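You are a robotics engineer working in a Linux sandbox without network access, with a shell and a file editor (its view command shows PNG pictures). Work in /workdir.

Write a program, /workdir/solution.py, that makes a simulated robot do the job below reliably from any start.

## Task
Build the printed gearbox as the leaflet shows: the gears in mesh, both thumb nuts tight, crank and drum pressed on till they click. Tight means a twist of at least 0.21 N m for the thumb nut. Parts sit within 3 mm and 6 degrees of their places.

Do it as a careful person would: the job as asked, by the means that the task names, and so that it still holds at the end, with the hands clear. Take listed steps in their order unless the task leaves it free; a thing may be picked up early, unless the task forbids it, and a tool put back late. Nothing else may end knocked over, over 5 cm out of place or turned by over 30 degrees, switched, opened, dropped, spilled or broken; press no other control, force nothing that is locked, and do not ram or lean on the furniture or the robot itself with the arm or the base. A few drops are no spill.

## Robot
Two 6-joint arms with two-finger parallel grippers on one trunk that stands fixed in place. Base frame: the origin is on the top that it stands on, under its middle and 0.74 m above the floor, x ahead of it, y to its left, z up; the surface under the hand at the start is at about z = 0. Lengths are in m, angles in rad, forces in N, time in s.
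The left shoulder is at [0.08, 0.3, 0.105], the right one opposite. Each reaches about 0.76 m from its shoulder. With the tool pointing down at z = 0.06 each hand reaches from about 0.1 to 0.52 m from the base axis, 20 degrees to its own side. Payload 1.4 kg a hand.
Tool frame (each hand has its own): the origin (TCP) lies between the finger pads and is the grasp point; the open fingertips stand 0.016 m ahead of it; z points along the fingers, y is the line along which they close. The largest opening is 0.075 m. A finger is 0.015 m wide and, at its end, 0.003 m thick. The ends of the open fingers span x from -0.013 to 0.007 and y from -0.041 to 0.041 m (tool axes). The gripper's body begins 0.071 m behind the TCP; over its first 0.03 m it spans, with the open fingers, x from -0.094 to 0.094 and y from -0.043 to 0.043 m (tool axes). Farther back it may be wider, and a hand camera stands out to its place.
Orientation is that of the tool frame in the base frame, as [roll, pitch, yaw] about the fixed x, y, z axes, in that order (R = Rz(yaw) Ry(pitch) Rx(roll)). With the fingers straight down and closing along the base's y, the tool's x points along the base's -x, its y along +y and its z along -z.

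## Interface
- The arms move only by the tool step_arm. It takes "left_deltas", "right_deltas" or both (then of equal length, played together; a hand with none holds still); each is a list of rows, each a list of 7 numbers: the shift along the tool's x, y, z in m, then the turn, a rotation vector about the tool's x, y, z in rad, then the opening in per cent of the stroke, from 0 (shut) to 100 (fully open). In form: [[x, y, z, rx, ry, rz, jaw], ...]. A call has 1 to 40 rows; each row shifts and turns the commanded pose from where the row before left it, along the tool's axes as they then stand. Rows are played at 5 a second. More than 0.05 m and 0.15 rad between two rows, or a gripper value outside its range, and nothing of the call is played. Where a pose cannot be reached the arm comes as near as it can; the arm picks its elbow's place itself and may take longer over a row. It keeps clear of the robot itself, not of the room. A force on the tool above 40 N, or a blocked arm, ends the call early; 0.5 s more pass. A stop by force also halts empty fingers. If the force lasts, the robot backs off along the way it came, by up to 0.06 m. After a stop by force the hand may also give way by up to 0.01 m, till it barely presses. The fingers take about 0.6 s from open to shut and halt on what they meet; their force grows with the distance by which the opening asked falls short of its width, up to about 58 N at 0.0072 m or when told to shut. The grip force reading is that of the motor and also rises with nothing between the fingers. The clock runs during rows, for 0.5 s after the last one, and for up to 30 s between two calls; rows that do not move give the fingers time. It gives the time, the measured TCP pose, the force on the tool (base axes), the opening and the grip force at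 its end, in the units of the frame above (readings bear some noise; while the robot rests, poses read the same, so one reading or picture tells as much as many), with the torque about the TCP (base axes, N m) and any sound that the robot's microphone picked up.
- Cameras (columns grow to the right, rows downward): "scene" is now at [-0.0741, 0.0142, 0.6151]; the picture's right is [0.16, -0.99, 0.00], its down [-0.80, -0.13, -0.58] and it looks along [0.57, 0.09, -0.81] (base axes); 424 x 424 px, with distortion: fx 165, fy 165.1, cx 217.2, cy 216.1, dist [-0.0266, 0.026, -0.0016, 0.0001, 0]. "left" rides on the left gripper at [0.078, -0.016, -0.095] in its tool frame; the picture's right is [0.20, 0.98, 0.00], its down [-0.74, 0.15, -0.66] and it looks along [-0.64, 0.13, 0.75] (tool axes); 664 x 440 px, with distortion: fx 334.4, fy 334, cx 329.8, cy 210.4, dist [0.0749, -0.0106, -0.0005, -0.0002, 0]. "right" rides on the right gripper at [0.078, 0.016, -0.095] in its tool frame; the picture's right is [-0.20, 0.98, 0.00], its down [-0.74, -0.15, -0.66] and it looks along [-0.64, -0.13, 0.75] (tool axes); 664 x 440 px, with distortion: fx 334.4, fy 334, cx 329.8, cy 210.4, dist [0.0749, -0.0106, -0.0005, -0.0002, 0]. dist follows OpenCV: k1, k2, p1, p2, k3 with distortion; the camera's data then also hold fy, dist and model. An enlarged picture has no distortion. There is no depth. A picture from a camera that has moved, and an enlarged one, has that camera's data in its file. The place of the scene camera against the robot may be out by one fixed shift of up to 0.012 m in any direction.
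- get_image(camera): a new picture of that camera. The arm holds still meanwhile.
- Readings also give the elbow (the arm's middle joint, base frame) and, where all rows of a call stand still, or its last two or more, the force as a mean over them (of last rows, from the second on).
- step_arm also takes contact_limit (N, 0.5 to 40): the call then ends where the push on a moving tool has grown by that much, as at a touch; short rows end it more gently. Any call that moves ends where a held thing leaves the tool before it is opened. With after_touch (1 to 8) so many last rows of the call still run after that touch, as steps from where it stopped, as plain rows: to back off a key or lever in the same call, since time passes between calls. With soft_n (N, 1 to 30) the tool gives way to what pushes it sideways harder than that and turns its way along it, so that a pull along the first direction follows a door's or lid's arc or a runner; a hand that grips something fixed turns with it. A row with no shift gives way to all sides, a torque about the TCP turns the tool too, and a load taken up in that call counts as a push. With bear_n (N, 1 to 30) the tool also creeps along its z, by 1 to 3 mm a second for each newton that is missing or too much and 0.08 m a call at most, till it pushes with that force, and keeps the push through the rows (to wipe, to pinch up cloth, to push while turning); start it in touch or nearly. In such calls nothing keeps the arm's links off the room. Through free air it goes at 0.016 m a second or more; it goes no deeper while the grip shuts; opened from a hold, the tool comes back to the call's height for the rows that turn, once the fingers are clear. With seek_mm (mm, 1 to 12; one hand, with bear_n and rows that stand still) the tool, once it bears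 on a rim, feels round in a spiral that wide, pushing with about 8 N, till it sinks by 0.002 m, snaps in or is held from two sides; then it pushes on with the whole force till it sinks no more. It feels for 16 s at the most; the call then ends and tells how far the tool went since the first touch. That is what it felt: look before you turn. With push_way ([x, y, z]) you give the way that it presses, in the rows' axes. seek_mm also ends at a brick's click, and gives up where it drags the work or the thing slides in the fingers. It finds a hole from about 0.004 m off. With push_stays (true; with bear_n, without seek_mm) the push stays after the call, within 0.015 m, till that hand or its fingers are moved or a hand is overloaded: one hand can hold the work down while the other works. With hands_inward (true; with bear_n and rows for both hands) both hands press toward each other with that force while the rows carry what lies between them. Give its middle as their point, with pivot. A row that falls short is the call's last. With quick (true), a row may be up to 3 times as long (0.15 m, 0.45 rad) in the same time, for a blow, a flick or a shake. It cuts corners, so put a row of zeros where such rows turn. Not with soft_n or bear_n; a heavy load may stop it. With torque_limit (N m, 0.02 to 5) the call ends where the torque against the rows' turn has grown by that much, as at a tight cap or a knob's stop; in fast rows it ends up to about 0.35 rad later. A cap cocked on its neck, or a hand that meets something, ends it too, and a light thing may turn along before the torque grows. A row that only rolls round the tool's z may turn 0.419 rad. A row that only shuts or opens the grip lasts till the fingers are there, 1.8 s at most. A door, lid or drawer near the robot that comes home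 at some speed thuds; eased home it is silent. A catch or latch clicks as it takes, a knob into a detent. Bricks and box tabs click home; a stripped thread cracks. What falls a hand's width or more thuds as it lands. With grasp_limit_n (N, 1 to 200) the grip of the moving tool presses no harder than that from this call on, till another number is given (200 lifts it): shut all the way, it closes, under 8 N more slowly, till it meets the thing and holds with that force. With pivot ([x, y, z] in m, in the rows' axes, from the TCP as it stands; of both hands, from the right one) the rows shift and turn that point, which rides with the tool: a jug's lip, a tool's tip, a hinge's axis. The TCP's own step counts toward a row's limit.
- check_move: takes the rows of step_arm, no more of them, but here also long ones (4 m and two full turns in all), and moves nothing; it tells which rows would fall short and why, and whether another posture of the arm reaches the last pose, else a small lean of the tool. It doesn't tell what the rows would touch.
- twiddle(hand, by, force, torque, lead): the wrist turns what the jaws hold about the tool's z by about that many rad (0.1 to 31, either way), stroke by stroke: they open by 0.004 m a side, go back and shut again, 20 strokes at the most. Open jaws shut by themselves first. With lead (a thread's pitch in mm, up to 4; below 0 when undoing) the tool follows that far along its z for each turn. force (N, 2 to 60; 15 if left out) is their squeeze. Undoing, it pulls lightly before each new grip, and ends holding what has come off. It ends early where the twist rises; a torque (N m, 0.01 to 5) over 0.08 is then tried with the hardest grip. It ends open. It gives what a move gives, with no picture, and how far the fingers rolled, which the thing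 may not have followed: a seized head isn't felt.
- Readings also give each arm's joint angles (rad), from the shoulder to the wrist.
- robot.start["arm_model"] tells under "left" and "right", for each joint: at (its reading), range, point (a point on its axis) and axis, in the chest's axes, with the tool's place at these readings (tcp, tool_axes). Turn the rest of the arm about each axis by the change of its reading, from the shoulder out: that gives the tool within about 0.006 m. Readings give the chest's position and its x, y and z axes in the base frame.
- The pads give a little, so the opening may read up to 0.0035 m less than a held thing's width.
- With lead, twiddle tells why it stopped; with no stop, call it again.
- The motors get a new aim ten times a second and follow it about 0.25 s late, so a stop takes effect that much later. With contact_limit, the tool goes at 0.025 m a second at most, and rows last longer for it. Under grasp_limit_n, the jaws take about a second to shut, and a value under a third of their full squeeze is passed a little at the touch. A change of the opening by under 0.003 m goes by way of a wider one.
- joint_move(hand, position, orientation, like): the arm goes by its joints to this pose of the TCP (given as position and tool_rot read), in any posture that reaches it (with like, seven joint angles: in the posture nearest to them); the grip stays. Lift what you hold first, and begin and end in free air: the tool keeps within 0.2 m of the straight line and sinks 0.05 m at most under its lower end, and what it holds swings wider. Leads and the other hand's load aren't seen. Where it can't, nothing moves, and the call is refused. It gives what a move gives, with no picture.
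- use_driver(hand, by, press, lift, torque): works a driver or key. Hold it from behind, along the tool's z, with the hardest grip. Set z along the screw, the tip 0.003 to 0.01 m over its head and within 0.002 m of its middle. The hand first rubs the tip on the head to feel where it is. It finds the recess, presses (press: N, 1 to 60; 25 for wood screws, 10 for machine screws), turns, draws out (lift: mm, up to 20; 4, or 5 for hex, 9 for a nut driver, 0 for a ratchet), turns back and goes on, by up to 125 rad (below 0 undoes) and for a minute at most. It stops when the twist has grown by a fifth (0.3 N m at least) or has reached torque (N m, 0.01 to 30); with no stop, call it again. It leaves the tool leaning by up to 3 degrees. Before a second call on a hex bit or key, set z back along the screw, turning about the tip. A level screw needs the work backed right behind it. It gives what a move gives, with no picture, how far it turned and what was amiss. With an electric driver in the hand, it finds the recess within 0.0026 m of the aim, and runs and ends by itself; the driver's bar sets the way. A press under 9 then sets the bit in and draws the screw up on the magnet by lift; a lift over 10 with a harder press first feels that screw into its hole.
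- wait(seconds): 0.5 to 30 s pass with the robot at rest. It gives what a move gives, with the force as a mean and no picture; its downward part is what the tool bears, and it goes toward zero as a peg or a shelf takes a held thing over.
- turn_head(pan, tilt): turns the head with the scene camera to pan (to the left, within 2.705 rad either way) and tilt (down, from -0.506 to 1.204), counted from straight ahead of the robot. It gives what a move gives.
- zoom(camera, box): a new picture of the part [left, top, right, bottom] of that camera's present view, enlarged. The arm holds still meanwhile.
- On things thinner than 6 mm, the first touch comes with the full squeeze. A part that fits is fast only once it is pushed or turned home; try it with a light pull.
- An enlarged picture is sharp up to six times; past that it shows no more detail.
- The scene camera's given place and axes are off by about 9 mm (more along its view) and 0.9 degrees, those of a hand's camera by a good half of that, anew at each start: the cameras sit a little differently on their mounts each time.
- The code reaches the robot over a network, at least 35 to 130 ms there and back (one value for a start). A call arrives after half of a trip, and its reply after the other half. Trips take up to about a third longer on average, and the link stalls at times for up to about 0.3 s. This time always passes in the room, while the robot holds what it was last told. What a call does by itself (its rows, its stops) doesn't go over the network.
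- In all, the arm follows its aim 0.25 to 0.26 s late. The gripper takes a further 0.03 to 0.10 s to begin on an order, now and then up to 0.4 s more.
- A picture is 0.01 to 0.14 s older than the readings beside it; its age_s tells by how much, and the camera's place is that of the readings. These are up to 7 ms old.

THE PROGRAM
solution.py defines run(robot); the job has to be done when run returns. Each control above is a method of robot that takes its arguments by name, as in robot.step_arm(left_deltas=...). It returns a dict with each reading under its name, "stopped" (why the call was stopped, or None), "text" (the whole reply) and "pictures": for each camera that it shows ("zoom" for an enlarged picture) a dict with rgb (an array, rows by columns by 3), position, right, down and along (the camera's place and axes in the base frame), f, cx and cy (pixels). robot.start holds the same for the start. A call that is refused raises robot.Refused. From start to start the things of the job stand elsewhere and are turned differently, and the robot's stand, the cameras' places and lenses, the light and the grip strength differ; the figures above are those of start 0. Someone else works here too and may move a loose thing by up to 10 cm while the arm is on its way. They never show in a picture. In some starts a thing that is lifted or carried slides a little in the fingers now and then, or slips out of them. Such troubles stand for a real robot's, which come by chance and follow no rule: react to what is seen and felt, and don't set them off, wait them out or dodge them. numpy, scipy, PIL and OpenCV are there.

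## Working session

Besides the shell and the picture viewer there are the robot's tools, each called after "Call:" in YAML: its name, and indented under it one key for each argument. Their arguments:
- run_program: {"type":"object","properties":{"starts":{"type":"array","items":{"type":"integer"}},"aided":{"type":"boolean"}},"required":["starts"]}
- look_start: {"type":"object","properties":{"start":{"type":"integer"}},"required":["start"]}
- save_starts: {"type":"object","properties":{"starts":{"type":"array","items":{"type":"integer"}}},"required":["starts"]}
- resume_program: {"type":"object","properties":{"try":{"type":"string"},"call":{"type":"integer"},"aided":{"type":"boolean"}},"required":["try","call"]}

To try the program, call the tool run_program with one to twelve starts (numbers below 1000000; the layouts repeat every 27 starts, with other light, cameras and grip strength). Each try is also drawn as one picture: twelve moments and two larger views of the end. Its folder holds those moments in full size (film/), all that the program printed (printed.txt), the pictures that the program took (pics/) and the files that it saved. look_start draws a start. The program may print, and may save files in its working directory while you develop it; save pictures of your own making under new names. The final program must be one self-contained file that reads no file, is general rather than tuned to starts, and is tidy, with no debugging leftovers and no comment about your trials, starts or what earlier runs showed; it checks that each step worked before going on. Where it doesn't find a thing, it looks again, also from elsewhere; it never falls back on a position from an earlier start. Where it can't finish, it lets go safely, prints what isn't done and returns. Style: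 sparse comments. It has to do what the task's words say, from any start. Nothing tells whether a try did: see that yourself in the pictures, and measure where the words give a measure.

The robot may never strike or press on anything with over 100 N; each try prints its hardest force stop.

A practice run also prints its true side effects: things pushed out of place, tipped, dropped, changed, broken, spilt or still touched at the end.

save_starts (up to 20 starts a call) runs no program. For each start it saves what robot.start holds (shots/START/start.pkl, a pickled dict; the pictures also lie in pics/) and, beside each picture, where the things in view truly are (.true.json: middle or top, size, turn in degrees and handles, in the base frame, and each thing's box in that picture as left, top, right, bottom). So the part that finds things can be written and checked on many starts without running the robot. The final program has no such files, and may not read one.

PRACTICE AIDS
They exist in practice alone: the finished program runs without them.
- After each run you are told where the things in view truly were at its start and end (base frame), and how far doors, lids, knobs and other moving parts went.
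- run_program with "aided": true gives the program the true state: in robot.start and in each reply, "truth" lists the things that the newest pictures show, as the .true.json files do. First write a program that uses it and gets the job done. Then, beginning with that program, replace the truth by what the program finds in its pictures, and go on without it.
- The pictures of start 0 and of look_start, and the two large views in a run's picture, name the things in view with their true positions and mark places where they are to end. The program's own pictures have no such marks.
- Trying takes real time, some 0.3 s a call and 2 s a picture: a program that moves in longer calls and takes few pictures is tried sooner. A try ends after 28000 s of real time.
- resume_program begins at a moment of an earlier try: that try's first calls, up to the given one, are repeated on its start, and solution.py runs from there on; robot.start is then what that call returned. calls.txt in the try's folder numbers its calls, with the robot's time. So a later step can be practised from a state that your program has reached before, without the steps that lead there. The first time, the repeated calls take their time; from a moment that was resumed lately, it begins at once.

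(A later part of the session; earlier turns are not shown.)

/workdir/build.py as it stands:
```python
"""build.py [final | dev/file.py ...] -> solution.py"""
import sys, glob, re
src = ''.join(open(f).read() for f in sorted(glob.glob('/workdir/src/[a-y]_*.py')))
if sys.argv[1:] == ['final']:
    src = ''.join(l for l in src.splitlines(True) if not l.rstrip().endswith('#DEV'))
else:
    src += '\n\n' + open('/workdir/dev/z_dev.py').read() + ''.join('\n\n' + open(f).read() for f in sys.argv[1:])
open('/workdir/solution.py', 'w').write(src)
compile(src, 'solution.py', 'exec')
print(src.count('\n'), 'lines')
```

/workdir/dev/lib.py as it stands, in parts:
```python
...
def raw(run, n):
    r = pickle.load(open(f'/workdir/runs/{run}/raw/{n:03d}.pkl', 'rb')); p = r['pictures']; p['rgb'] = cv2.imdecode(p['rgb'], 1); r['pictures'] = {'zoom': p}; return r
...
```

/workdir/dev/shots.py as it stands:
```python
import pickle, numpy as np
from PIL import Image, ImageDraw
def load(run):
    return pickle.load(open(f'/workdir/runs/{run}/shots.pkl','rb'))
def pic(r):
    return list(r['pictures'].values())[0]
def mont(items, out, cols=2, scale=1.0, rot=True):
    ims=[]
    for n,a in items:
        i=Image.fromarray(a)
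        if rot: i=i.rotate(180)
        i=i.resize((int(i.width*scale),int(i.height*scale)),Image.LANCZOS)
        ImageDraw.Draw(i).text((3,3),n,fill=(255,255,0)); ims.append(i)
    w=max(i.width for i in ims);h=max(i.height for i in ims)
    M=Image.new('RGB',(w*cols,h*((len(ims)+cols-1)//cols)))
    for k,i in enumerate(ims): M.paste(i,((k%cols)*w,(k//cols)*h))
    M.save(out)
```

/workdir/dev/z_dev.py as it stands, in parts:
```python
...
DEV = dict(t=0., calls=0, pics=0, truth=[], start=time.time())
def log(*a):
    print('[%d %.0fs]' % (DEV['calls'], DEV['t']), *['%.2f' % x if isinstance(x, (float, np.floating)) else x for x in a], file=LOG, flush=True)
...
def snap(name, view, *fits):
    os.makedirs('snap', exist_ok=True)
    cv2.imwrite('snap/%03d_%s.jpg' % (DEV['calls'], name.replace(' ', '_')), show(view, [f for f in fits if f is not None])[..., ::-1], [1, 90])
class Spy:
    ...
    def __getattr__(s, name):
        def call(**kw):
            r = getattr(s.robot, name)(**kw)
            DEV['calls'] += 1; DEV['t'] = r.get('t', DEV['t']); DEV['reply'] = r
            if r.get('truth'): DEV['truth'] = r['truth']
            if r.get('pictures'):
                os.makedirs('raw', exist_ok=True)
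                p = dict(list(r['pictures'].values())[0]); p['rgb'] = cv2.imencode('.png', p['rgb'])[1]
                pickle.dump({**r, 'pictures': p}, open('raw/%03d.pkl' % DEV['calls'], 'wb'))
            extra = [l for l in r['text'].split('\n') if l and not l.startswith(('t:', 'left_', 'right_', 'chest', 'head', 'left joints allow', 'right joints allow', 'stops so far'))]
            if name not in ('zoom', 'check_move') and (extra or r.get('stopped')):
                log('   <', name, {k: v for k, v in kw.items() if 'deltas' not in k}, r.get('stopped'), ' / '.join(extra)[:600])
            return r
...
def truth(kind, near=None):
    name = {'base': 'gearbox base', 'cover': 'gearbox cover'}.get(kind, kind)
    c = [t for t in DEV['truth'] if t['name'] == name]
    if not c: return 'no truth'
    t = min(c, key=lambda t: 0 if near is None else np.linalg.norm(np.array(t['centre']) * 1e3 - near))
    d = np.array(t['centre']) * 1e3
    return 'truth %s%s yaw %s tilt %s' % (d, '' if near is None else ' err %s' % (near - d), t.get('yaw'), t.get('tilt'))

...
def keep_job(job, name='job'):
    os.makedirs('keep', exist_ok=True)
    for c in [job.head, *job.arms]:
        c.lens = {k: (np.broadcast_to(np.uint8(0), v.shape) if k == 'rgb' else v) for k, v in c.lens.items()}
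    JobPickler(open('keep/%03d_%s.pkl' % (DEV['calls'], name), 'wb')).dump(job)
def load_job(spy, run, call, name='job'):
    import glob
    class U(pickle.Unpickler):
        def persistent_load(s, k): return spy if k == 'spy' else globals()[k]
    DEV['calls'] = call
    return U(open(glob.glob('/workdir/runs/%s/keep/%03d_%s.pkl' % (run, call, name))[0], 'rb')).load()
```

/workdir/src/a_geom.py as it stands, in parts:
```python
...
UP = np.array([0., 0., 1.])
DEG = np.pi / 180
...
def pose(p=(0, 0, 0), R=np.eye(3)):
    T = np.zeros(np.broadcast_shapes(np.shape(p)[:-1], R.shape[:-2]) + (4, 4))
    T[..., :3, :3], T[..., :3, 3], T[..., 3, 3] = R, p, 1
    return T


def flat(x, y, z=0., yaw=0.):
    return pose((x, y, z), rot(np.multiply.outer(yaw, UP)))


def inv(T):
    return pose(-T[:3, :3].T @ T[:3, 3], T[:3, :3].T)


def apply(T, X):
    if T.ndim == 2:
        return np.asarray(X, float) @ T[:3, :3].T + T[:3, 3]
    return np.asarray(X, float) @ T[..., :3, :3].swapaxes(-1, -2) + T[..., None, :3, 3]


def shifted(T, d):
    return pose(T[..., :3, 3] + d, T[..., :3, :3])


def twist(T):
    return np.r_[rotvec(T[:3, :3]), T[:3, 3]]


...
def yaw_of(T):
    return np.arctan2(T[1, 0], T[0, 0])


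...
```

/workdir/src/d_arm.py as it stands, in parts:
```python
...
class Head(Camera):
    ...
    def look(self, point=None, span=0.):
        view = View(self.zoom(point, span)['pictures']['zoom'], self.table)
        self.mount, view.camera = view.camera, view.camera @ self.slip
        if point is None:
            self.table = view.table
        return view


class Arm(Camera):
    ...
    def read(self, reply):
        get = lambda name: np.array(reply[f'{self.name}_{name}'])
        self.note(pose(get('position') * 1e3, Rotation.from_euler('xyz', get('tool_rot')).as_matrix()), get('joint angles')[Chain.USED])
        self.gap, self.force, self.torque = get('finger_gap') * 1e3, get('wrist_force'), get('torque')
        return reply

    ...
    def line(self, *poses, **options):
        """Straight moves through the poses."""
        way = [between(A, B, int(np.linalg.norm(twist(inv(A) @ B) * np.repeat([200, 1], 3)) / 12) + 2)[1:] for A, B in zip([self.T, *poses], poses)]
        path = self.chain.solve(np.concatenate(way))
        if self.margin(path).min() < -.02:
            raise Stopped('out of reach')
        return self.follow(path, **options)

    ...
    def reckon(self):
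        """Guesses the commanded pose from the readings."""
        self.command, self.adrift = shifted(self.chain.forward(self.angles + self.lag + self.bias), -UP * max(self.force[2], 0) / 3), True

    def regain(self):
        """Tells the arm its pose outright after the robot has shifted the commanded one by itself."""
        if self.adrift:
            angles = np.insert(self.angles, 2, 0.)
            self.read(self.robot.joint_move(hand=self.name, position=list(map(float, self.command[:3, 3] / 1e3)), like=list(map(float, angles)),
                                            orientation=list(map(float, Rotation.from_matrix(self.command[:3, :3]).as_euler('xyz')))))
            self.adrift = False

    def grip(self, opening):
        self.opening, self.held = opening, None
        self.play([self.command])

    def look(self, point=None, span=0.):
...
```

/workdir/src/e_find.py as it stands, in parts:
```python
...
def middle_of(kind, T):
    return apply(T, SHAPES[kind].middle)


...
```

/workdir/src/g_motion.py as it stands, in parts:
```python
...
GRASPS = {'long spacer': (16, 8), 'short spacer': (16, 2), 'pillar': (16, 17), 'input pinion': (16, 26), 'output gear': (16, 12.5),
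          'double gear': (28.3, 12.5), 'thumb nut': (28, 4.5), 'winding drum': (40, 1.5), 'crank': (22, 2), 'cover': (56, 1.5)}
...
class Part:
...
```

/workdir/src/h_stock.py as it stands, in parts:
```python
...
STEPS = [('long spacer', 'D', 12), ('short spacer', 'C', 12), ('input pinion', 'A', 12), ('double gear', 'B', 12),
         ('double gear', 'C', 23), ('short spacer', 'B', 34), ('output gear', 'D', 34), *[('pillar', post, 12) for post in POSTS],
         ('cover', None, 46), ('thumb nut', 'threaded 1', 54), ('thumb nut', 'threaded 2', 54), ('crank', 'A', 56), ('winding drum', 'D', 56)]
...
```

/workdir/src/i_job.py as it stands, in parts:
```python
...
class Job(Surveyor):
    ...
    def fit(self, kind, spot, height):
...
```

View /workdir/pics/a.png

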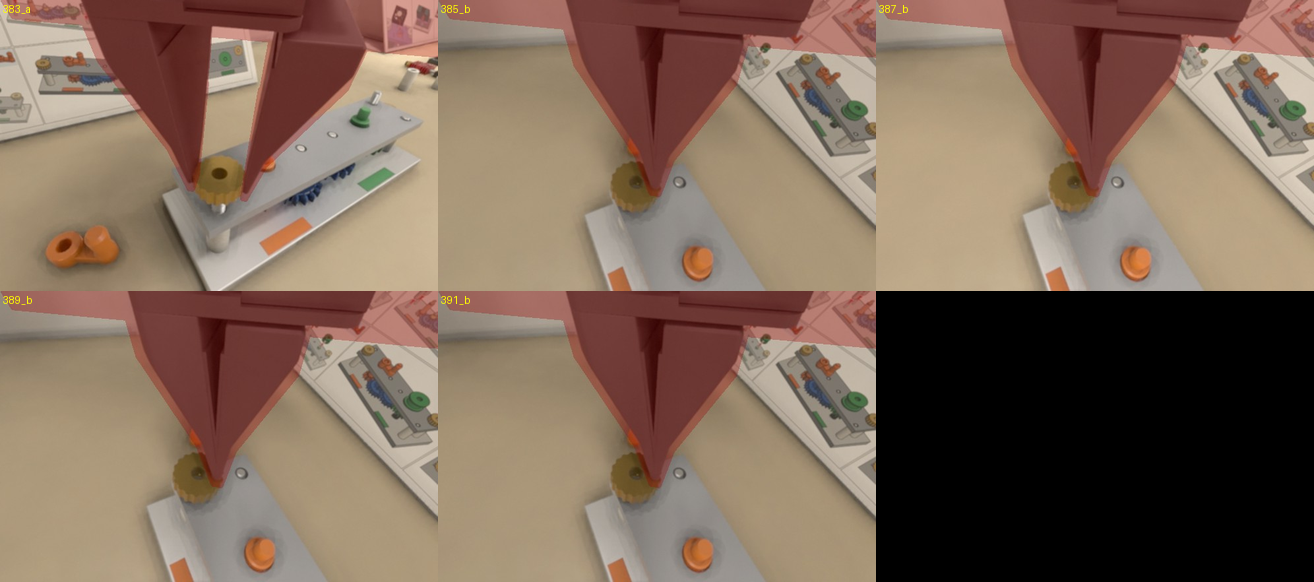

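```bash
cd /workdir && sed -i "s/'stops so far'))\]/'stops so far'))]/" dev/z_dev.py && cat > dev/x13.py <<'EOF'
def run(robot):
    job = load_job(Spy(robot), '024_start7', 381)
    try:
        arm, goal, lift, tip, seat = job.over
        arm = job.arms[0]; was = arm.reading; arm.read(robot.start); log('drift', twist(inv(was) @ arm.reading))
        axis = pose(apply(goal, tip))
        def at(turn, up):
            return axis @ flat(0, 0, up, -turn) @ inv(axis) @ goal
        def st(name, look=False):
            if look: snap(name, arm.look())
            d = arm.T @ inv(goal)
            log(name, apply(arm.T, tip) - apply(goal, tip), 'turn %.1f' % (-yaw_of(d) / DEG), 'F', arm.force, 'Tz %.2f' % arm.torque[2], 'gap', float(arm.gap), *([truth('thumb nut', apply(goal, tip) + 7 * UP), truth('base')] if look else []))
        arm.line(at(0, 9), speed=6, free=False); st('9')
        arm.line(at(0, 6), speed=6, free=False); st('6', True)
        a, b = 0, 60 * DEG
        up = 6
        for k in range(22):
            top = (apply(arm.T, tip) - apply(goal, tip))[2] if k == 0 else up
            try:
                arm.line(*[at(t, top - .5 - (t - a) / 6.28 * 1.5) for t in np.linspace(a, b, 9)[1:]], free=False, torque_limit=.25)
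            except Stopped as s:
                log('STOP', s); st('stopped', True); break
            st('turned', True)
            up = (apply(arm.T, tip) - apply(goal, tip))[2]
            a = -60 * DEG
            arm.grip(38)
            arm.line(*[at(t, up) for t in np.linspace(b, a, 9)[1:]]); st('back')
            arm.grip(0); st('shut')
    except Exception:
        log(traceback.format_exc())
    log('real', time.time() - DEV['start'])
EOF
python3 build.py dev/x13.py
```

```text
1642 lines
```

Call:
resume_program:
  try: "024_start7"
  call: 381
  aided: true

```text
start 7: the program ran to its end; ended at 780 s after 113 calls; force stops 0; side effects: none; picture: runs/026_start7/film.png
truly, at the start (base frame, m): gearbox base middle [0.334, 0.058, 0.033], turned -88.0 degrees; pillar middle [0.164, -0.028, 0.017], turned 106.0 degrees; pillar middle [0.191, -0.132, 0.017], turned 108.0 degrees; pillar middle [0.387, -0.307, 0.017], turned -79.0 degrees; pillar middle [0.422, -0.288, 0.017], turned 174.0 degrees; short spacer middle [0.446, -0.241, 0.006], turned 68.0 degrees; short spacer middle [0.505, -0.15, 0.006], turned -2.0 degrees; long spacer middle [0.443, -0.104, 0.011], turned -162.0 degrees; double gear middle [0.215, 0.123, 0.011], turned -81.0 degrees; double gear middle [0.281, 0.256, 0.011], turned 166.0 degrees; input pinion middle [0.201, 0.048, 0.028], turned 120.0 degrees; output gear middle [0.427, 0.251, 0.017], turned -172.0 degrees; gearbox cover middle [0.456, 0.061, 0.004], turned -94.0 degrees; thumb nut middle [0.234, -0.161, 0.007], turned 0.0 degrees; thumb nut middle [0.376, -0.135, 0.007], turned -57.0 degrees; crank middle [0.357, 0.249, 0.015], turned -119.0 degrees
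truly, at the end (base frame, m): gearbox base middle [0.333, 0.058, 0.033], turned -88.0 degrees; pillar middle [0.312, 0.163, 0.029], turned 113.0 degrees; pillar middle [0.191, -0.132, 0.017], turned 108.0 degrees; pillar middle [0.387, -0.307, 0.017], turned -79.0 degrees; pillar middle [0.412, -0.248, 0.017], turned -176.0 degrees; double gear middle [0.333, 0.077, 0.023], turned -94.0 degrees; double gear middle [0.334, 0.039, 0.034], turned 94.0 degrees; input pinion middle [0.331, 0.115, 0.04], turned 104.0 degrees; output gear middle [0.335, 0.001, 0.051], turned -106.0 degrees; gearbox cover middle [0.333, 0.058, 0.049], turned -88.0 degrees; thumb nut middle [0.312, 0.163, 0.067], turned -149.0 degrees; thumb nut middle [0.376, -0.135, 0.007], turned -57.0 degrees; crank middle [0.357, 0.249, 0.015], turned -119.0 degrees; winding drum middle [0.363, 0.365, 0.009], turned 43.0 degrees; gearbox leaflet middle [0.634, 0.175, 0.133], turned -90.0 degrees; new hot end middle [0.305, -0.33, 0.007], turned -90.0 degrees
```

```bash
cd /workdir && cut -c1-220 runs/026_start7/log.txt | grep -v -e ' back ' | head -60
```

```text
[381 0s] drift [-0.   0.   0.   0.5 -0.5  0.5]
[382 509s] 9 [-1.2  0.8  8.1] turn -0.1 F [0.4 0.2 1. ] Tz 0.01 gap 26.50
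[384 510s] 6 [-1.6  0.6  6.6] turn -0.2 F [ 1.9 -1.   1.1] Tz 0.01 gap 26.50 truth [313. 162.  70.] err [-1.9 10.8 -9.6] yaw 25.0 tilt 0 truth [334.  58.  33.] yaw -88.0 tilt 0
[386 514s] turned [-0.4  0.5  5.9] turn 59.7 F [ 5.2 -1.  -0.8] Tz 0.03 gap 26.50 truth [313. 162.  68.] err [-1.9 10.8 -7.6] yaw -34.0 tilt 0 truth [334.  58.  33.] yaw -88.0 tilt 0
[389 521s] shut [0.2 0.7 5.8] turn -60.2 F [ 2.2 -2.   1.2] Tz -0.07 gap 26.80
[391 527s] turned [-0.5 -2.8  6.4] turn 59.2 F [0.9 0.  1.9] Tz 0.04 gap 26.80 truth [313. 162.  68.] err [-1.9 10.8 -7.6] yaw -153.0 tilt 0 truth [334.  58.  33.] yaw -88.0 tilt 0
[394 534s] shut [-0.6  0.8  5.9] turn -60.4 F [-1.   0.5 -0.9] Tz -0.07 gap 26.60
[396 539s] turned [-0.3 -1.8  7. ] turn 59.2 F [ 1.1 -1.2  3.3] Tz 0.08 gap 26.60 truth [313. 162.  67.] err [-1.9 10.8 -6.6] yaw 87.0 tilt 0 truth [334.  58.  33.] yaw -88.0 tilt 0
[399 546s] shut [-0.5  0.6  6.9] turn -60.2 F [ 2.8 -0.9  2. ] Tz -0.05 gap 26.30
[401 553s] turned [-0.4 -1.9  8.2] turn 59.2 F [ 2.3 -0.4  3.8] Tz 0.08 gap 26.30 truth [313. 162.  67.] err [-1.9 10.8 -6.6] yaw -31.0 tilt 0 truth [334.  58.  33.] yaw -88.0 tilt 0
[404 560s] shut [-0.1  0.8  8.3] turn -60.6 F [ 2.4 -0.9  1.9] Tz -0.06 gap 25.80
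[406 565s] turned [-0.4 -2.1  9.2] turn 59.3 F [ 1.7 -2.1  5.3] Tz 0.10 gap 25.80 truth [313. 162.  67.] err [-1.9 10.8 -6.6] yaw -145.0 tilt 0 truth [334.  58.  33.] yaw -88.0 tilt 0
[409 572s] shut [0.1 0.3 8.9] turn -60.6 F [ 2.7 -1.8  1. ] Tz -0.03 gap 0.00
[411 577s] turned [ 0.3 -1.9  9.2] turn 59.4 F [ 2.5 -1.7  4.1] Tz 0.05 gap 0.00 truth [313. 162.  67.] err [-1.9 10.8 -6.6] yaw -144.0 tilt 0 truth [334.  58.  33.] yaw -88.0 tilt 0
[414 584s] shut [-0.9  0.2  9.6] turn -60.5 F [-0.9  1.4 -1.3] Tz -0.04 gap 0.00
[416 589s] turned [ 0.4 -2.3  8.8] turn 59.6 F [ 2.5 -1.3  4. ] Tz 0.04 gap 0.00 truth [313. 162.  67.] err [-1.9 10.8 -6.6] yaw -152.0 tilt 0 truth [334.  58.  33.] yaw -88.0 tilt 0
[419 596s] shut [-0.2  1.1  9.6] turn -60.4 F [-1.  -0.2  0.6] Tz -0.03 gap 0.00
[421 601s] turned [-2.4 -4.5 10.1] turn 59.2 F [ 0.  -0.6  4.6] Tz 0.05 gap 0.00 truth [313. 162.  67.] err [-1.9 10.8 -6.6] yaw -150.0 tilt 0 truth [334.  58.  33.] yaw -88.0 tilt 0
[424 608s] shut [ 0.1  0.1 10.2] turn -60.5 F [ 1.9 -1.9  1.3] Tz 0.00 gap 0.00
[426 613s] turned [-0.8 -0.9  9.9] turn 59.6 F [ 1.  -0.8  0.5] Tz 0.01 gap 0.00 truth [313. 162.  67.] err [-1.9 10.8 -6.6] yaw -150.0 tilt 0 truth [334.  58.  33.] yaw -88.0 tilt 0
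[429 620s] shut [ 0.3  0.3 10. ] turn -60.5 F [ 1.7 -1.2 -0.9] Tz -0.04 gap 0.10
[431 625s] turned [-3.7 -1.8 10.1] turn 59.1 F [ 1.1 -2.   4.8] Tz 0.04 gap 0.10 truth [313. 162.  67.] err [-1.9 10.8 -6.6] yaw -149.0 tilt 0 truth [334.  58.  33.] yaw -88.0 tilt 0
[434 632s] shut [-1.1  0.7 10.4] turn -60.7 F [-1.7  1.3 -0.5] Tz -0.07 gap 0.00
[436 638s] turned [-0.7 -2.4  9.7] turn 59.6 F [ 0.5 -0.8  0.9] Tz 0.02 gap 0.00 truth [313. 162.  67.] err [-1.9 10.8 -6.6] yaw -149.0 tilt 0 truth [334.  58.  33.] yaw -88.0 tilt 0
[439 645s] shut [-0.3  0.2  9.7] turn -60.4 F [-1.5  0.9 -0.9] Tz -0.05 gap 0.20
[441 650s] turned [-0.1 -2.   9.2] turn 59.3 F [ 2.7 -2.2  1.6] Tz 0.04 gap 0.20 truth [313. 162.  67.] err [-1.9 10.8 -6.6] yaw -149.0 tilt 0 truth [334.  58.  33.] yaw -88.0 tilt 0
[444 657s] shut [-0.8  0.2  9.4] turn -60.4 F [ 1.3 -0.6  1.2] Tz -0.06 gap 0.00
[446 662s] turned [-2.7 -4.2 10.1] turn 59.5 F [ 0.4 -2.5  5.8] Tz 0.03 gap 0.00 truth [313. 162.  67.] err [-1.9 10.8 -6.6] yaw -148.0 tilt 0 truth [334.  58.  33.] yaw -88.0 tilt 0
[449 669s] shut [-0.3 -0.   9.8] turn -60.4 F [ 0.5 -0.4 -0.9] Tz -0.01 gap 0.20
[451 674s] turned [-0.6 -1.4  9.2] turn 59.5 F [-2.1  2.  -0.9] Tz 0.04 gap 0.20 truth [313. 162.  67.] err [-1.9 10.8 -6.6] yaw -148.0 tilt 0 truth [334.  58.  33.] yaw -88.0 tilt 0
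[454 681s] shut [0.  0.3 9. ] turn -60.5 F [-0.4 -0.1 -1.7] Tz -0.05 gap 0.00
[456 686s] turned [-0.5 -1.4  9.2] turn 59.5 F [0.1 1.  1.5] Tz 0.02 gap 0.00 truth [313. 162.  67.] err [-1.9 10.8 -6.6] yaw -153.0 tilt 0 truth [333.  58.  33.] yaw -88.0 tilt 0
[459 694s] shut [-0.6  0.6  8.8] turn -60.3 F [ 2.5 -1.2  1.1] Tz -0.03 gap 0.10
[461 698s] turned [-0.6 -1.2  9.2] turn 59.2 F [ 1.1 -1.   2. ] Tz 0.00 gap 0.10 truth [313. 162.  67.] err [-1.9 10.8 -6.6] yaw -153.0 tilt 0 truth [333.  58.  33.] yaw -88.0 tilt 0
[464 706s] shut [-0.8  0.5  9.1] turn -60.8 F [ 1.3 -0.1 -0.8] Tz -0.03 gap 0.00
[466 711s] turned [-0.9 -1.8  9.3] turn 59.2 F [ 1.2 -1.8  3. ] Tz 0.02 gap 0.00 truth [313. 162.  67.] err [-1.9 10.8 -6.6] yaw -152.0 tilt 0 truth [333.  58.  33.] yaw -88.0 tilt 0
[469 718s] shut [-0.1  1.2  8.9] turn -60.8 F [ 1.2  0.1 -0.6] Tz -0.01 gap 0.00
[471 723s] turned [-2.3 -3.8  9.7] turn 59.5 F [ 1.2 -2.5  3.3] Tz 0.02 gap 0.00 truth [313. 162.  67.] err [-1.9 10.8 -6.6] yaw -149.0 tilt 0 truth [333.  58.  33.] yaw -88.0 tilt 0
[474 730s] shut [0.7 0.3 9.9] turn -60.7 F [ 2.3 -2.2  0.2] Tz -0.06 gap 0.00
[476 736s] turned [-0.6 -1.2  9.2] turn 59.7 F [ 3.2 -1.2  1.1] Tz 0.10 gap 0.00 truth [312. 162.  67.] err [-0.9 10.8 -6.6] yaw -149.0 tilt 0 truth [333.  58.  33.] yaw -88.0 tilt 0
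[479 743s] shut [-0.8  0.5  9.9] turn -60.4 F [-1.8  1.6 -0.4] Tz -0.08 gap 0.00
[481 748s] turned [-3.9 -3.8 10. ] turn 59.3 F [ 0.9 -3.2  8.2] Tz 0.07 gap 0.00 truth [312. 163.  67.] err [-0.9  9.8 -6.6] yaw -148.0 tilt 0 truth [333.  58.  33.] yaw -88.0 tilt 0
[484 755s] shut [-0.3  0.4  9.9] turn -60.6 F [ 1.6 -1.   0.4] Tz -0.03 gap 0.00
[486 760s] turned [-3.3 -3.6 10.2] turn 59.2 F [ 1.  -1.3  4.8] Tz 0.08 gap 0.00 truth [312. 163.  67.] err [-0.9  9.8 -6.6] yaw -148.0 tilt 0 truth [333.  58.  33.] yaw -88.0 tilt 0
[489 767s] shut [-0.2  0.2 10.1] turn -60.8 F [ 2.1 -2.5  0.8] Tz -0.04 gap 0.20
[491 772s] turned [-2.1 -2.5  9.7] turn 59.3 F [ 1.4 -0.2 -0.5] Tz 0.02 gap 0.20 truth [312. 163.  67.] err [-0.9  9.8 -6.6] yaw -148.0 tilt 0 truth [333.  58.  33.] yaw -88.0 tilt 0
[494 780s] shut [ 0.  -0.   9.5] turn -60.6 F [ 2.8 -1.6  1. ] Tz -0.02 gap 0.10
[494 780s] real 375.40
```

```bash
cd /workdir && cat > /tmp/c.py <<'EOF'
import sys; sys.path.insert(0,'/workdir/dev')
from lib import *
ims=[]
for n in (384,386,391,401,406,411):
    p=raw('026_start7',n)['pictures']['zoom']; ims.append((str(n),cv2.resize(p['rgb'][170:350,230:430],None,fx=2,fy=2,interpolation=cv2.INTER_CUBIC)))
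mont(ims,'/workdir/pics/a.png',3,1)
EOF
python3 /tmp/c.py
```

```text
(no output)
```

View /workdir/pics/a.png

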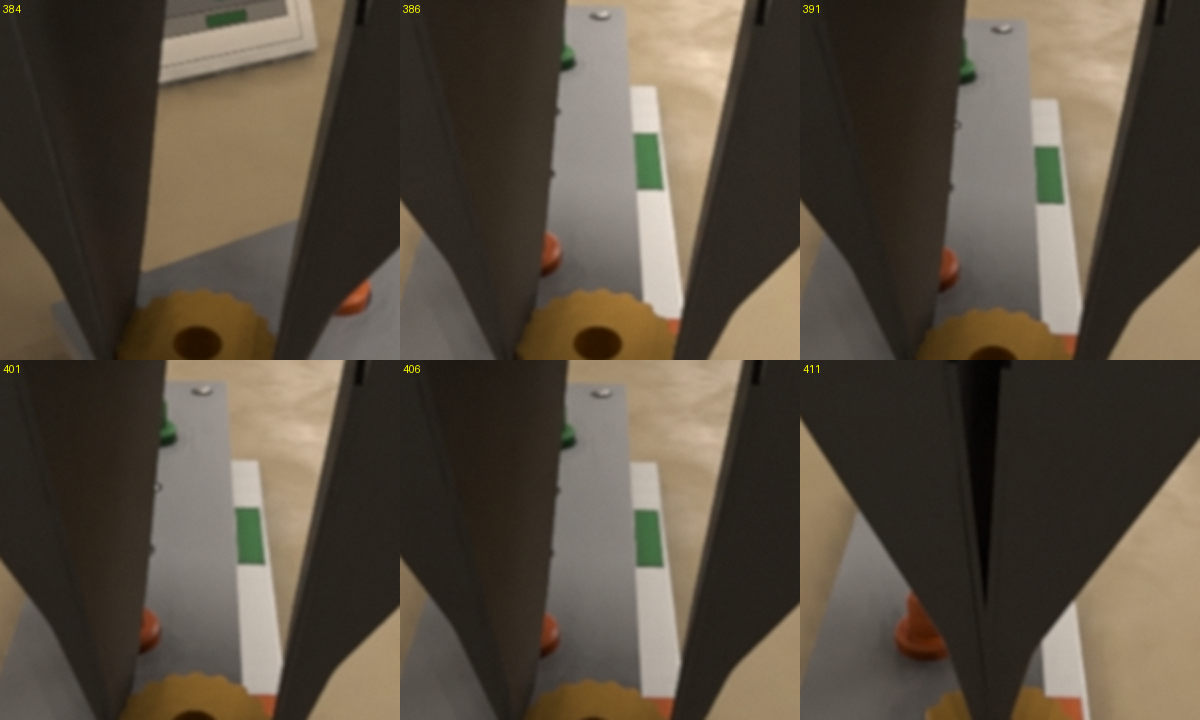

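```bash
cd /workdir && cat > dev/x13.py <<'EOF'
def run(robot):
    job = load_job(Spy(robot), '024_start7', 381)
    try:
        arm, goal, lift, tip, seat = job.over
        arm = job.arms[0]; was = arm.reading; arm.read(robot.start); log('drift', twist(inv(was) @ arm.reading))
        axis = pose(apply(goal, tip))
        def at(turn, up):
            return axis @ flat(0, 0, up, -turn) @ inv(axis) @ goal
        def st(name, look=False):
            if look: snap(name, arm.look())
            d = arm.T @ inv(goal)
            log(name, apply(arm.T, tip) - apply(goal, tip), 'turn %.1f' % (-yaw_of(d) / DEG), 'F', arm.force, 'Tz %.2f' % arm.torque[2], 'gap', float(arm.gap), *([truth('thumb nut', apply(goal, tip) + 7 * UP).split('err')[0], truth('thumb nut', apply(goal, tip) + 7 * UP).split(']')[-1], truth('base')] if look else []))
        arm.line(at(0, 9), speed=6, free=False); st('9')
        arm.line(at(0, 4), speed=6, free=False); st('4', True)
        a, b, up = 0, 80 * DEG, 4
        for k in range(22):
            try:
                arm.line(*[at(t, up - (t - a) / 6.28 * 1.25) for t in np.linspace(a, b, 9)[1:]], free=False, torque_limit=.15)
            except Stopped as s:
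                log('STOP', s); st('stopped', True); break
            st('turned', True)
            up = max(up - (b - a) / 6.28 * 1.25, -.5)
            a = -80 * DEG
            arm.grip(38)
            arm.line(*[at(t, up) for t in np.linspace(b, a, 9)[1:]])
            arm.grip(0)
        arm.grip(38); arm.reckon(); arm.regain(); st('open', True)
        t = -yaw_of(arm.T @ inv(goal))
        arm.line(*[at(x, up) for x in np.linspace(t, -40 * DEG, 9)[1:]]); st('back', True)
        arm.grip(0); st('shut', True)
        for t in np.arange(-37, 60, 3):
            try:
                arm.line(at(t * DEG, up), speed=6, free=False)
            except Stopped as s:
                log('STOP', s); st('stopped', True); break
            st('step %d' % t, True)
    except Exception:
        log(traceback.format_exc())
    log('real', time.time() - DEV['start'])
EOF
python3 build.py dev/x13.py
```

```text
1650 lines
```

Call:
resume_program:
  try: "024_start7"
  call: 381
  aided: true

```text
start 7: the program ran to its end; ended at 814 s after 144 calls; force stops 0; side effects: gb nut0 is still touched; picture: runs/027_start7/film.png
truly, at the start (base frame, m): gearbox base middle [0.334, 0.058, 0.033], turned -88.0 degrees; pillar middle [0.164, -0.028, 0.017], turned 106.0 degrees; pillar middle [0.191, -0.132, 0.017], turned 108.0 degrees; pillar middle [0.387, -0.307, 0.017], turned -79.0 degrees; pillar middle [0.422, -0.288, 0.017], turned 174.0 degrees; short spacer middle [0.446, -0.241, 0.006], turned 68.0 degrees; short spacer middle [0.505, -0.15, 0.006], turned -2.0 degrees; long spacer middle [0.443, -0.104, 0.011], turned -162.0 degrees; double gear middle [0.215, 0.123, 0.011], turned -81.0 degrees; double gear middle [0.281, 0.256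, 0.011], turned 166.0 degrees; input pinion middle [0.201, 0.048, 0.028], turned 120.0 degrees; output gear middle [0.427, 0.251, 0.017], turned -172.0 degrees; gearbox cover middle [0.456, 0.061, 0.004], turned -94.0 degrees; thumb nut middle [0.234, -0.161, 0.007], turned 0.0 degrees; thumb nut middle [0.376, -0.135, 0.007], turned -57.0 degrees; crank middle [0.357, 0.249, 0.015], turned -119.0 degrees
truly, at the end (base frame, m): gearbox base middle [0.334, 0.059, 0.033], turned -88.0 degrees; pillar middle [0.313, 0.163, 0.029], turned 112.0 degrees; pillar middle [0.191, -0.132, 0.017], turned 108.0 degrees; pillar middle [0.387, -0.307, 0.017], turned -79.0 degrees; pillar middle [0.412, -0.248, 0.017], turned -176.0 degrees; double gear middle [0.333, 0.078, 0.023], turned -94.0 degrees; double gear middle [0.334, 0.039, 0.034], turned 94.0 degrees; input pinion middle [0.332, 0.115, 0.04], turned 103.0 degrees; output gear middle [0.336, 0.002, 0.051], turned -106.0 degrees; gearbox cover middle [0.334, 0.058, 0.05], turned -88.0 degrees; thumb nut middle [0.313, 0.163, 0.061], turned -51.0 degrees; thumb nut middle [0.376, -0.135, 0.007], turned -57.0 degrees; crank middle [0.357, 0.249, 0.015], turned -119.0 degrees; winding drum middle [0.363, 0.365, 0.009], turned 43.0 degrees; gearbox leaflet middle [0.634, 0.175, 0.133], turned -90.0 degrees; new hot end middle [0.305, -0.33, 0.007], turned -90.0 degrees
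```

```bash
cd /workdir && cut -c1-200 runs/027_start7/log.txt | sed 's/truth//g'
```

```text
[381 0s] drift [-0.   0.   0.   0.5 -0.5  0.5]
[382 509s] 9 [-0.2  0.7  9.3] turn -0.1 F [ 2.5 -1.2  7.3] Tz 0.01 gap 26.50
[384 510s] 4 [-0.1  0.2  8.9] turn -0.1 F [ 1.7 -0.9 12.6] Tz 0.03 gap 26.50  [315. 161.  73.]   yaw 25.0 tilt 0  [334.  58.  33.] yaw -88.0 tilt 0
[386 516s] turned [0.2 0.3 5.7] turn 79.7 F [ 4.4 -1.1  4.4] Tz 0.06 gap 26.50  [313. 162.  68.]   yaw -54.0 tilt 0  [334.  58.  33.] yaw -88.0 tilt 0
[391 534s] turned [-1.2 -2.2  4.1] turn 79.4 F [ 2.1 -2.1  5.3] Tz 0.06 gap 26.80  [313. 162.  68.]   yaw 146.0 tilt 0  [334.  58.  33.] yaw -88.0 tilt 0
[396 552s] turned [-1.1 -1.3  3.5] turn 79.3 F [ 1.  -0.9  3.9] Tz 0.09 gap 26.10  [313. 162.  67.]   yaw -14.0 tilt 0  [334.  58.  33.] yaw -88.0 tilt 0
[401 570s] turned [-1.5 -2.1  3.3] turn 79.2 F [ 1.8 -0.6  3.4] Tz 0.06 gap 26.50  [313. 162.  67.]   yaw -173.0 tilt 0  [334.  58.  33.] yaw -88.0 tilt 0
[406 588s] turned [-0.8 -1.5  2.5] turn 79.3 F [ 1.7 -1.6  0.5] Tz 0.05 gap 26.80  [313. 162.  66.]   yaw 27.0 tilt 0  [334.  58.  33.] yaw -88.0 tilt 0
[411 605s] turned [-0.6 -1.1  2.4] turn 79.2 F [ 0.  -1.   3.7] Tz 0.10 gap 26.00  [313. 162.  65.]   yaw -133.0 tilt 0  [334.  58.  33.] yaw -88.0 tilt 0
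[416 624s] turned [-1.1 -1.3  1.3] turn 79.4 F [ 0.8 -0.1  0. ] Tz 0.09 gap 26.80  [313. 162.  65.]   yaw 67.0 tilt 0  [334.  58.  33.] yaw -88.0 tilt 0
[421 641s] turned [-1.2 -2.2  1. ] turn 79.3 F [ 3.7 -2.4  5.8] Tz 0.08 gap 26.70  [313. 162.  64.]   yaw -92.0 tilt 0  [334.  58.  33.] yaw -88.0 tilt 0
[426 659s] turned [-1.3 -1.8  0.4] turn 79.7 F [ 1.8 -3.   1.3] Tz 0.07 gap 26.30  [313. 162.  64.]   yaw 107.0 tilt 0  [334.  58.  33.] yaw -88.0 tilt 0
[431 676s] turned [-1.1 -1.6 -0.1] turn 79.4 F [-1.1 -0.1  0.6] Tz 0.07 gap 26.50  [313. 162.  63.]   yaw -53.0 tilt 0  [334.  58.  33.] yaw -88.0 tilt 0
[436 694s] turned [-1.6 -2.5  0.3] turn 79.6 F [ 2.8 -1.7  3.6] Tz 0.04 gap 26.50  [313. 162.  63.]   yaw 147.0 tilt 0  [334.  58.  33.] yaw -88.0 tilt 0
[441 712s] turned [-0.8 -0.6  0.4] turn 79.4 F [-1.   0.4  0.3] Tz 0.07 gap 26.10  [313. 162.  62.]   yaw -14.0 tilt 0  [334.  58.  33.] yaw -88.0 tilt 0
[446 731s] turned [-1.1 -1.2  0.3] turn 79.4 F [ 1.1 -0.2 -0.1] Tz 0.04 gap 26.40  [313. 162.  62.]   yaw -173.0 tilt 0  [334.  58.  33.] yaw -88.0 tilt 0
[451 751s] turned [-1.2 -1.3  0.3] turn 79.5 F [ 0.2 -0.4  4. ] Tz 0.10 gap 26.70  [313. 162.  61.]   yaw 27.0 tilt 0  [334.  58.  33.] yaw -88.0 tilt 0
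[455 762s]    < step_arm {'torque_limit': 0.15} stopped in row 10 (left hand): the torque grew by the amount asked; the commanded pose is now the measured one stopped in row 10 (left hand): the torque
[455 762s] STOP stopped in row 10 (left hand): the torque grew by the amount asked; the commanded pose is now the measured one
[456 762s] stopped [-0.5 -0.3 -0.4] turn -38.4 F [-0.5  2.6  0.6] Tz -0.21 gap 26.30  [313. 162.  61.]   yaw -15.0 tilt 0  [334.  58.  33.] yaw -88.0 tilt 0
[459 764s] open [-0.5 -1.2  0. ] turn -39.5 F [ 3.1 -0.6  0. ] Tz 0.03 gap 37.90  [313. 162.  61.]   yaw -15.0 tilt 0  [334.  58.  33.] yaw -88.0 tilt 0
[461 766s] back [-1.5  0.  -0.1] turn -40.0 F [ 2.3 -1.7  0.5] Tz -0.03 gap 37.90  [313. 162.  61.]   yaw -15.0 tilt 0  [334.  58.  33.] yaw -88.0 tilt 0
[463 767s] shut [-1.3  0.4 -0.2] turn -40.1 F [-2.1  0.6 -0.3] Tz -0.05 gap 25.90  [313. 162.  61.]   yaw -15.0 tilt 0  [334.  58.  33.] yaw -88.0 tilt 0
[465 768s] step -37 [-1.6 -0.  -0.3] turn -38.3 F [-3.6  3.1  0.2] Tz 0.26 gap 25.90  [313. 162.  61.]   yaw -17.0 tilt 0  [334.  58.  33.] yaw -88.0 tilt 0
[467 770s] step -34 [-1.5 -0.2 -0.5] turn -35.6 F [-3.5  3.   1. ] Tz 0.33 gap 25.90  [313. 162.  61.]   yaw -19.0 tilt 0  [334.  58.  33.] yaw -88.0 tilt 0
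[469 771s] step -31 [-1.4 -0.3 -0. ] turn -33.1 F [-0.9  1.7 -0.2] Tz 0.35 gap 25.90  [313. 162.  61.]   yaw -22.0 tilt 0  [334.  58.  33.] yaw -88.0 tilt 0
[471 772s] step -28 [-1.5 -0.3 -0.1] turn -30.3 F [1.2 1.3 0. ] Tz 0.44 gap 25.90  [313. 162.  61.]   yaw -24.0 tilt 0  [334.  58.  33.] yaw -88.0 tilt 0
[473 774s] step -25 [-1.5 -0.4 -0.1] turn -27.6 F [-0.5  1.3 -0.2] Tz 0.49 gap 25.90  [313. 162.  61.]   yaw -27.0 tilt 0  [334.  58.  33.] yaw -88.0 tilt 0
[475 775s] step -22 [-1.3 -0.3  0.1] turn -25.1 F [0.9 0.9 0.6] Tz 0.53 gap 25.90  [313. 162.  61.]   yaw -30.0 tilt 0  [334.  58.  33.] yaw -88.0 tilt 0
[477 776s] step -19 [-1.4 -0.5  0.1] turn -22.5 F [1.6 0.7 0.2] Tz 0.59 gap 25.90  [313. 162.  61.]   yaw -32.0 tilt 0  [334.  58.  33.] yaw -88.0 tilt 0
[479 778s] step -16 [-1.1 -0.5 -0. ] turn -20.1 F [1.6 0.1 1.3] Tz 0.72 gap 25.90  [313. 162.  61.]   yaw -34.0 tilt 0  [334.  58.  33.] yaw -88.0 tilt 0
[481 780s] step -13 [-1.4 -0.5  0.1] turn -17.5 F [2.2 0.4 1.6] Tz 0.79 gap 25.90  [313. 162.  61.]   yaw -37.0 tilt 0  [334.  58.  33.] yaw -88.0 tilt 0
[483 781s] step -10 [-1.2 -0.8  0.3] turn -14.9 F [1.7 0.4 0.9] Tz 0.83 gap 25.70  [313. 162.  61.]   yaw -39.0 tilt 0  [334.  58.  33.] yaw -88.0 tilt 0
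[485 783s] step -7 [-1.1 -0.7  0.1] turn -12.3 F [ 2.9 -0.6  1.6] Tz 0.88 gap 25.70  [313. 162.  61.]   yaw -41.0 tilt 0  [334.  58.  33.] yaw -88.0 tilt 0
[487 784s] step -4 [-1.1 -0.7  0.3] turn -9.5 F [ 2.9 -1.9  1.7] Tz 0.92 gap 25.80  [313. 162.  61.]   yaw -43.0 tilt 0  [334.  58.  33.] yaw -88.0 tilt 0
[489 786s] step -1 [-0.9 -1.1 -0.4] turn -6.9 F [-0.6  2.2  4.9] Tz 0.99 gap 25.80  [313. 162.  61.]   yaw -44.0 tilt 0  [334.  58.  33.] yaw -88.0 tilt 0
[491 787s] step 2 [-0.5 -1.1  0. ] turn -4.0 F [ 0.8 -0.6 -0.7] Tz 1.09 gap 26.10  [313. 162.  61.]   yaw -46.0 tilt 0  [334.  58.  33.] yaw -88.0 tilt 0
[493 789s] step 5 [-0.2 -1.3  0.4] turn -0.5 F [ 2.7 -0.7  0.9] Tz 0.99 gap 26.70  [313. 162.  61.]   yaw -47.0 tilt 0  [334.  58.  33.] yaw -88.0 tilt 0
[495 790s] step 8 [ 0.4 -1.9  0.3] turn 2.9 F [ 4.3 -1.4  1.3] Tz 0.92 gap 26.50  [313. 162.  61.]   yaw -47.0 tilt 0  [334.  58.  33.] yaw -88.0 tilt 0
[497 792s] step 11 [ 0.5 -2.3  0.3] turn 6.3 F [ 3.4 -1.   3.3] Tz 0.82 gap 26.60  [313. 162.  61.]   yaw -48.0 tilt 0  [334.  58.  33.] yaw -88.0 tilt 0
[499 794s] step 14 [ 1.1 -2.9 -0.2] turn 9.9 F [-0.6  1.2  3.6] Tz 0.77 gap 26.60  [313. 162.  61.]   yaw -48.0 tilt 0  [334.  58.  33.] yaw -88.0 tilt 0
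[501 795s] step 17 [ 1.4 -4.   0.2] turn 15.4 F [ 1.4 -0.3  4.1] Tz 0.34 gap 26.30  [313. 162.  61.]   yaw -49.0 tilt 0  [334.  58.  33.] yaw -88.0 tilt 0
[503 797s] step 20 [ 1.6 -4.   0.6] turn 17.5 F [ 2.7 -3.3  2.6] Tz 0.44 gap 26.10  [313. 162.  61.]   yaw -49.0 tilt 0  [334.  58.  33.] yaw -88.0 tilt 0
[505 798s] step 23 [ 1.3 -4.6  0.2] turn 19.1 F [-0.2 -0.7  1.2] Tz 0.62 gap 26.10  [313. 162.  61.]   yaw -49.0 tilt 0  [334.  58.  33.] yaw -88.0 tilt 0
[507 800s] step 26 [ 1.8 -5.3  0.5] turn 22.5 F [ 3.5 -3.9  3.8] Tz 0.60 gap 25.70  [313. 162.  61.]   yaw -49.0 tilt 0  [334.  58.  33.] yaw -88.0 tilt 0
[509 801s] step 29 [ 1.5 -5.5  0.8] turn 25.1 F [ 2.5 -3.7  1.6] Tz 0.69 gap 25.70  [313. 162.  61.]   yaw -49.0 tilt 0  [334.  58.  33.] yaw -88.0 tilt 0
[511 803s] step 32 [ 1.6 -6.   0.6] turn 27.9 F [ 2.  -3.2  3.5] Tz 0.72 gap 25.70  [313. 162.  61.]   yaw -50.0 tilt 0  [334.  58.  33.] yaw -88.0 tilt 0
[513 804s] step 35 [ 1.4 -6.6  0.1] turn 30.7 F [ 1.4 -3.2  8. ] Tz 0.72 gap 25.60  [313. 162.  61.]   yaw -50.0 tilt 0  [334.  58.  33.] yaw -88.0 tilt 0
[515 806s] step 38 [ 1.8 -5.8  0.8] turn 36.6 F [ 2.  -4.4  2.3] Tz 0.19 gap 24.60  [313. 162.  61.]   yaw -50.0 tilt 0  [334.  58.  33.] yaw -88.0 tilt 0
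[517 807s] step 41 [ 1.9 -6.4  0.7] turn 39.3 F [ 1.4 -2.8  2.7] Tz 0.23 gap 24.50  [313. 162.  61.]   yaw -50.0 tilt 0  [334.  58.  33.] yaw -88.0 tilt 0
[519 809s] step 44 [ 1.2 -7.5  1. ] turn 41.9 F [ 2.  -5.   3.8] Tz 0.33 gap 23.90  [313. 162.  61.]   yaw -50.0 tilt 0  [334.  58.  33.] yaw -88.0 tilt 0
[521 810s] step 47 [ 1.2 -8.   1. ] turn 44.6 F [ 2.3 -4.5  2.4] Tz 0.46 gap 23.90  [313. 162.  61.]   yaw -50.0 tilt 0  [334.  58.  33.] yaw -88.0 tilt 0
[523 812s] step 50 [ 0.5 -8.5  1. ] turn 46.8 F [ 2.4 -6.4  2. ] Tz 0.56 gap 23.80  [313. 162.  61.]   yaw -51.0 tilt 0  [334.  58.  33.] yaw -88.0 tilt 0
[524 814s]    < step_arm {} stopped in row 4 (left hand): the held thing left the tool; the commanded pose is now the measured one stopped in row 4 (left hand): the held thing left the tool; the comma
[524 814s] STOP stopped in row 4 (left hand): the held thing left the tool; the commanded pose is now the measured one
[525 814s] stopped [  3.3 -17.9   0.8] turn 51.4 F [-0.2  1.   0. ] Tz -0.04 gap 0.00  [313. 163.  61.]   yaw -51.0 tilt 0  [334.  59.  33.] yaw -88.0 tilt 0
[525 814s] real 715.12
```

```bash
cd /workdir
cat > dev/x14.py <<'EOF'
def run(robot):
    job = load_job(Spy(robot), '024_start7', 356)
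    for a in job.arms: a.read(robot.start)
    try:
        for step in STEPS[14:]:
            kind = DEV['stop'] = step[0]
            job.fit(*step)
            arm, goal, lift, tip, seat = DEV['place']
            keep_job(job)
            def st(name, look=True):
                if look: snap(str(name), arm.look())
                log(name, apply(arm.T, tip) - apply(goal, tip), 'F', arm.force, 'gap', float(arm.gap), truth(kind, middle_of(kind, goal @ arm.held.T)), truth('input pinion' if kind == 'crank' else 'output gear'))
            for up in (9, 6, 4, 2, 0, -2, -4, -6, -8, -10, -12):
                try:
                    r = arm.line(shifted(goal, UP * up), speed=6, free=False)
                except Stopped as s:
                    log('STOP', s); st('stopped'); break
                st(up)
                if 'click' in r['text']: log(list(r.keys())); break
            for up in (0, 3, 6):
                arm.line(shifted(goal, UP * up), speed=6, free=False); st('pull %d' % up)
            arm.line(shifted(goal, UP * 0), speed=6, free=False); st('back')
            arm.grip(GRASPS[kind][0] + 8)
            job.built.append(Part(kind, seat, step[1]))
            arm.line(shifted(goal, UP * (lift + 25)), speed=15, free=False)
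            snap('end', arm.look()); log(truth(kind))
    except Exception:
        log(traceback.format_exc())
    log('real', time.time() - DEV['start'])
EOF
python3 build.py dev/x14.py; nproc; uptime
```

```text
1640 lines
2
 19:35:27 up  3:11,  0 users,  load average: 0.00, 0.02, 0.02
```

Call:
resume_program:
  try: "024_start7"
  call: 356
  aided: true

```text
start 7: the program ran to its end; ended at 577 s after 101 calls; force stops 0; side effects: none; picture: runs/028_start7/film.png
truly, at the start (base frame, m): gearbox base middle [0.334, 0.058, 0.033], turned -88.0 degrees; pillar middle [0.164, -0.028, 0.017], turned 106.0 degrees; pillar middle [0.191, -0.132, 0.017], turned 108.0 degrees; pillar middle [0.387, -0.307, 0.017], turned -79.0 degrees; pillar middle [0.422, -0.288, 0.017], turned 174.0 degrees; short spacer middle [0.446, -0.241, 0.006], turned 68.0 degrees; short spacer middle [0.505, -0.15, 0.006], turned -2.0 degrees; long spacer middle [0.443, -0.104, 0.011], turned -162.0 degrees; double gear middle [0.215, 0.123, 0.011], turned -81.0 degrees; double gear middle [0.281, 0.256, 0.011], turned 166.0 degrees; input pinion middle [0.201, 0.048, 0.028], turned 120.0 degrees; output gear middle [0.427, 0.251, 0.017], turned -172.0 degrees; gearbox cover middle [0.456, 0.061, 0.004], turned -94.0 degrees; thumb nut middle [0.234, -0.161, 0.007], turned 0.0 degrees; thumb nut middle [0.376, -0.135, 0.007], turned -57.0 degrees; crank middle [0.357, 0.249, 0.015], turned -119.0 degrees
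truly, at the end (base frame, m): gearbox base middle [0.334, 0.058, 0.033], turned -88.0 degrees; pillar middle [0.313, 0.162, 0.029], turned 113.0 degrees; pillar middle [0.191, -0.132, 0.017], turned 108.0 degrees; pillar middle [0.387, -0.307, 0.017], turned -79.0 degrees; pillar middle [0.412, -0.248, 0.017], turned -176.0 degrees; short spacer middle [0.333, 0.077, 0.04], turned 6.0 degrees; long spacer middle [0.336, 0.001, 0.023], turned -164.0 degrees; double gear middle [0.333, 0.077, 0.023], turned -94.0 degrees; double gear middle [0.334, 0.039, 0.034], turned 94.0 degrees; input pinion middle [0.332, 0.115, 0.04], turned 102.0 degrees; output gear middle [0.336, 0.001, 0.051], turned -107.0 degrees; gearbox cover middle [0.334, 0.058, 0.049], turned -88.0 degrees; thumb nut middle [0.296, -0.12, 0.007], turned -1.0 degrees; thumb nut middle [0.376, -0.135, 0.007], turned -57.0 degrees; crank middle [0.32, 0.116, 0.073], turned 175.0 degrees; winding drum middle [0.336, 0.001, 0.067], turned 101.0 degrees
```

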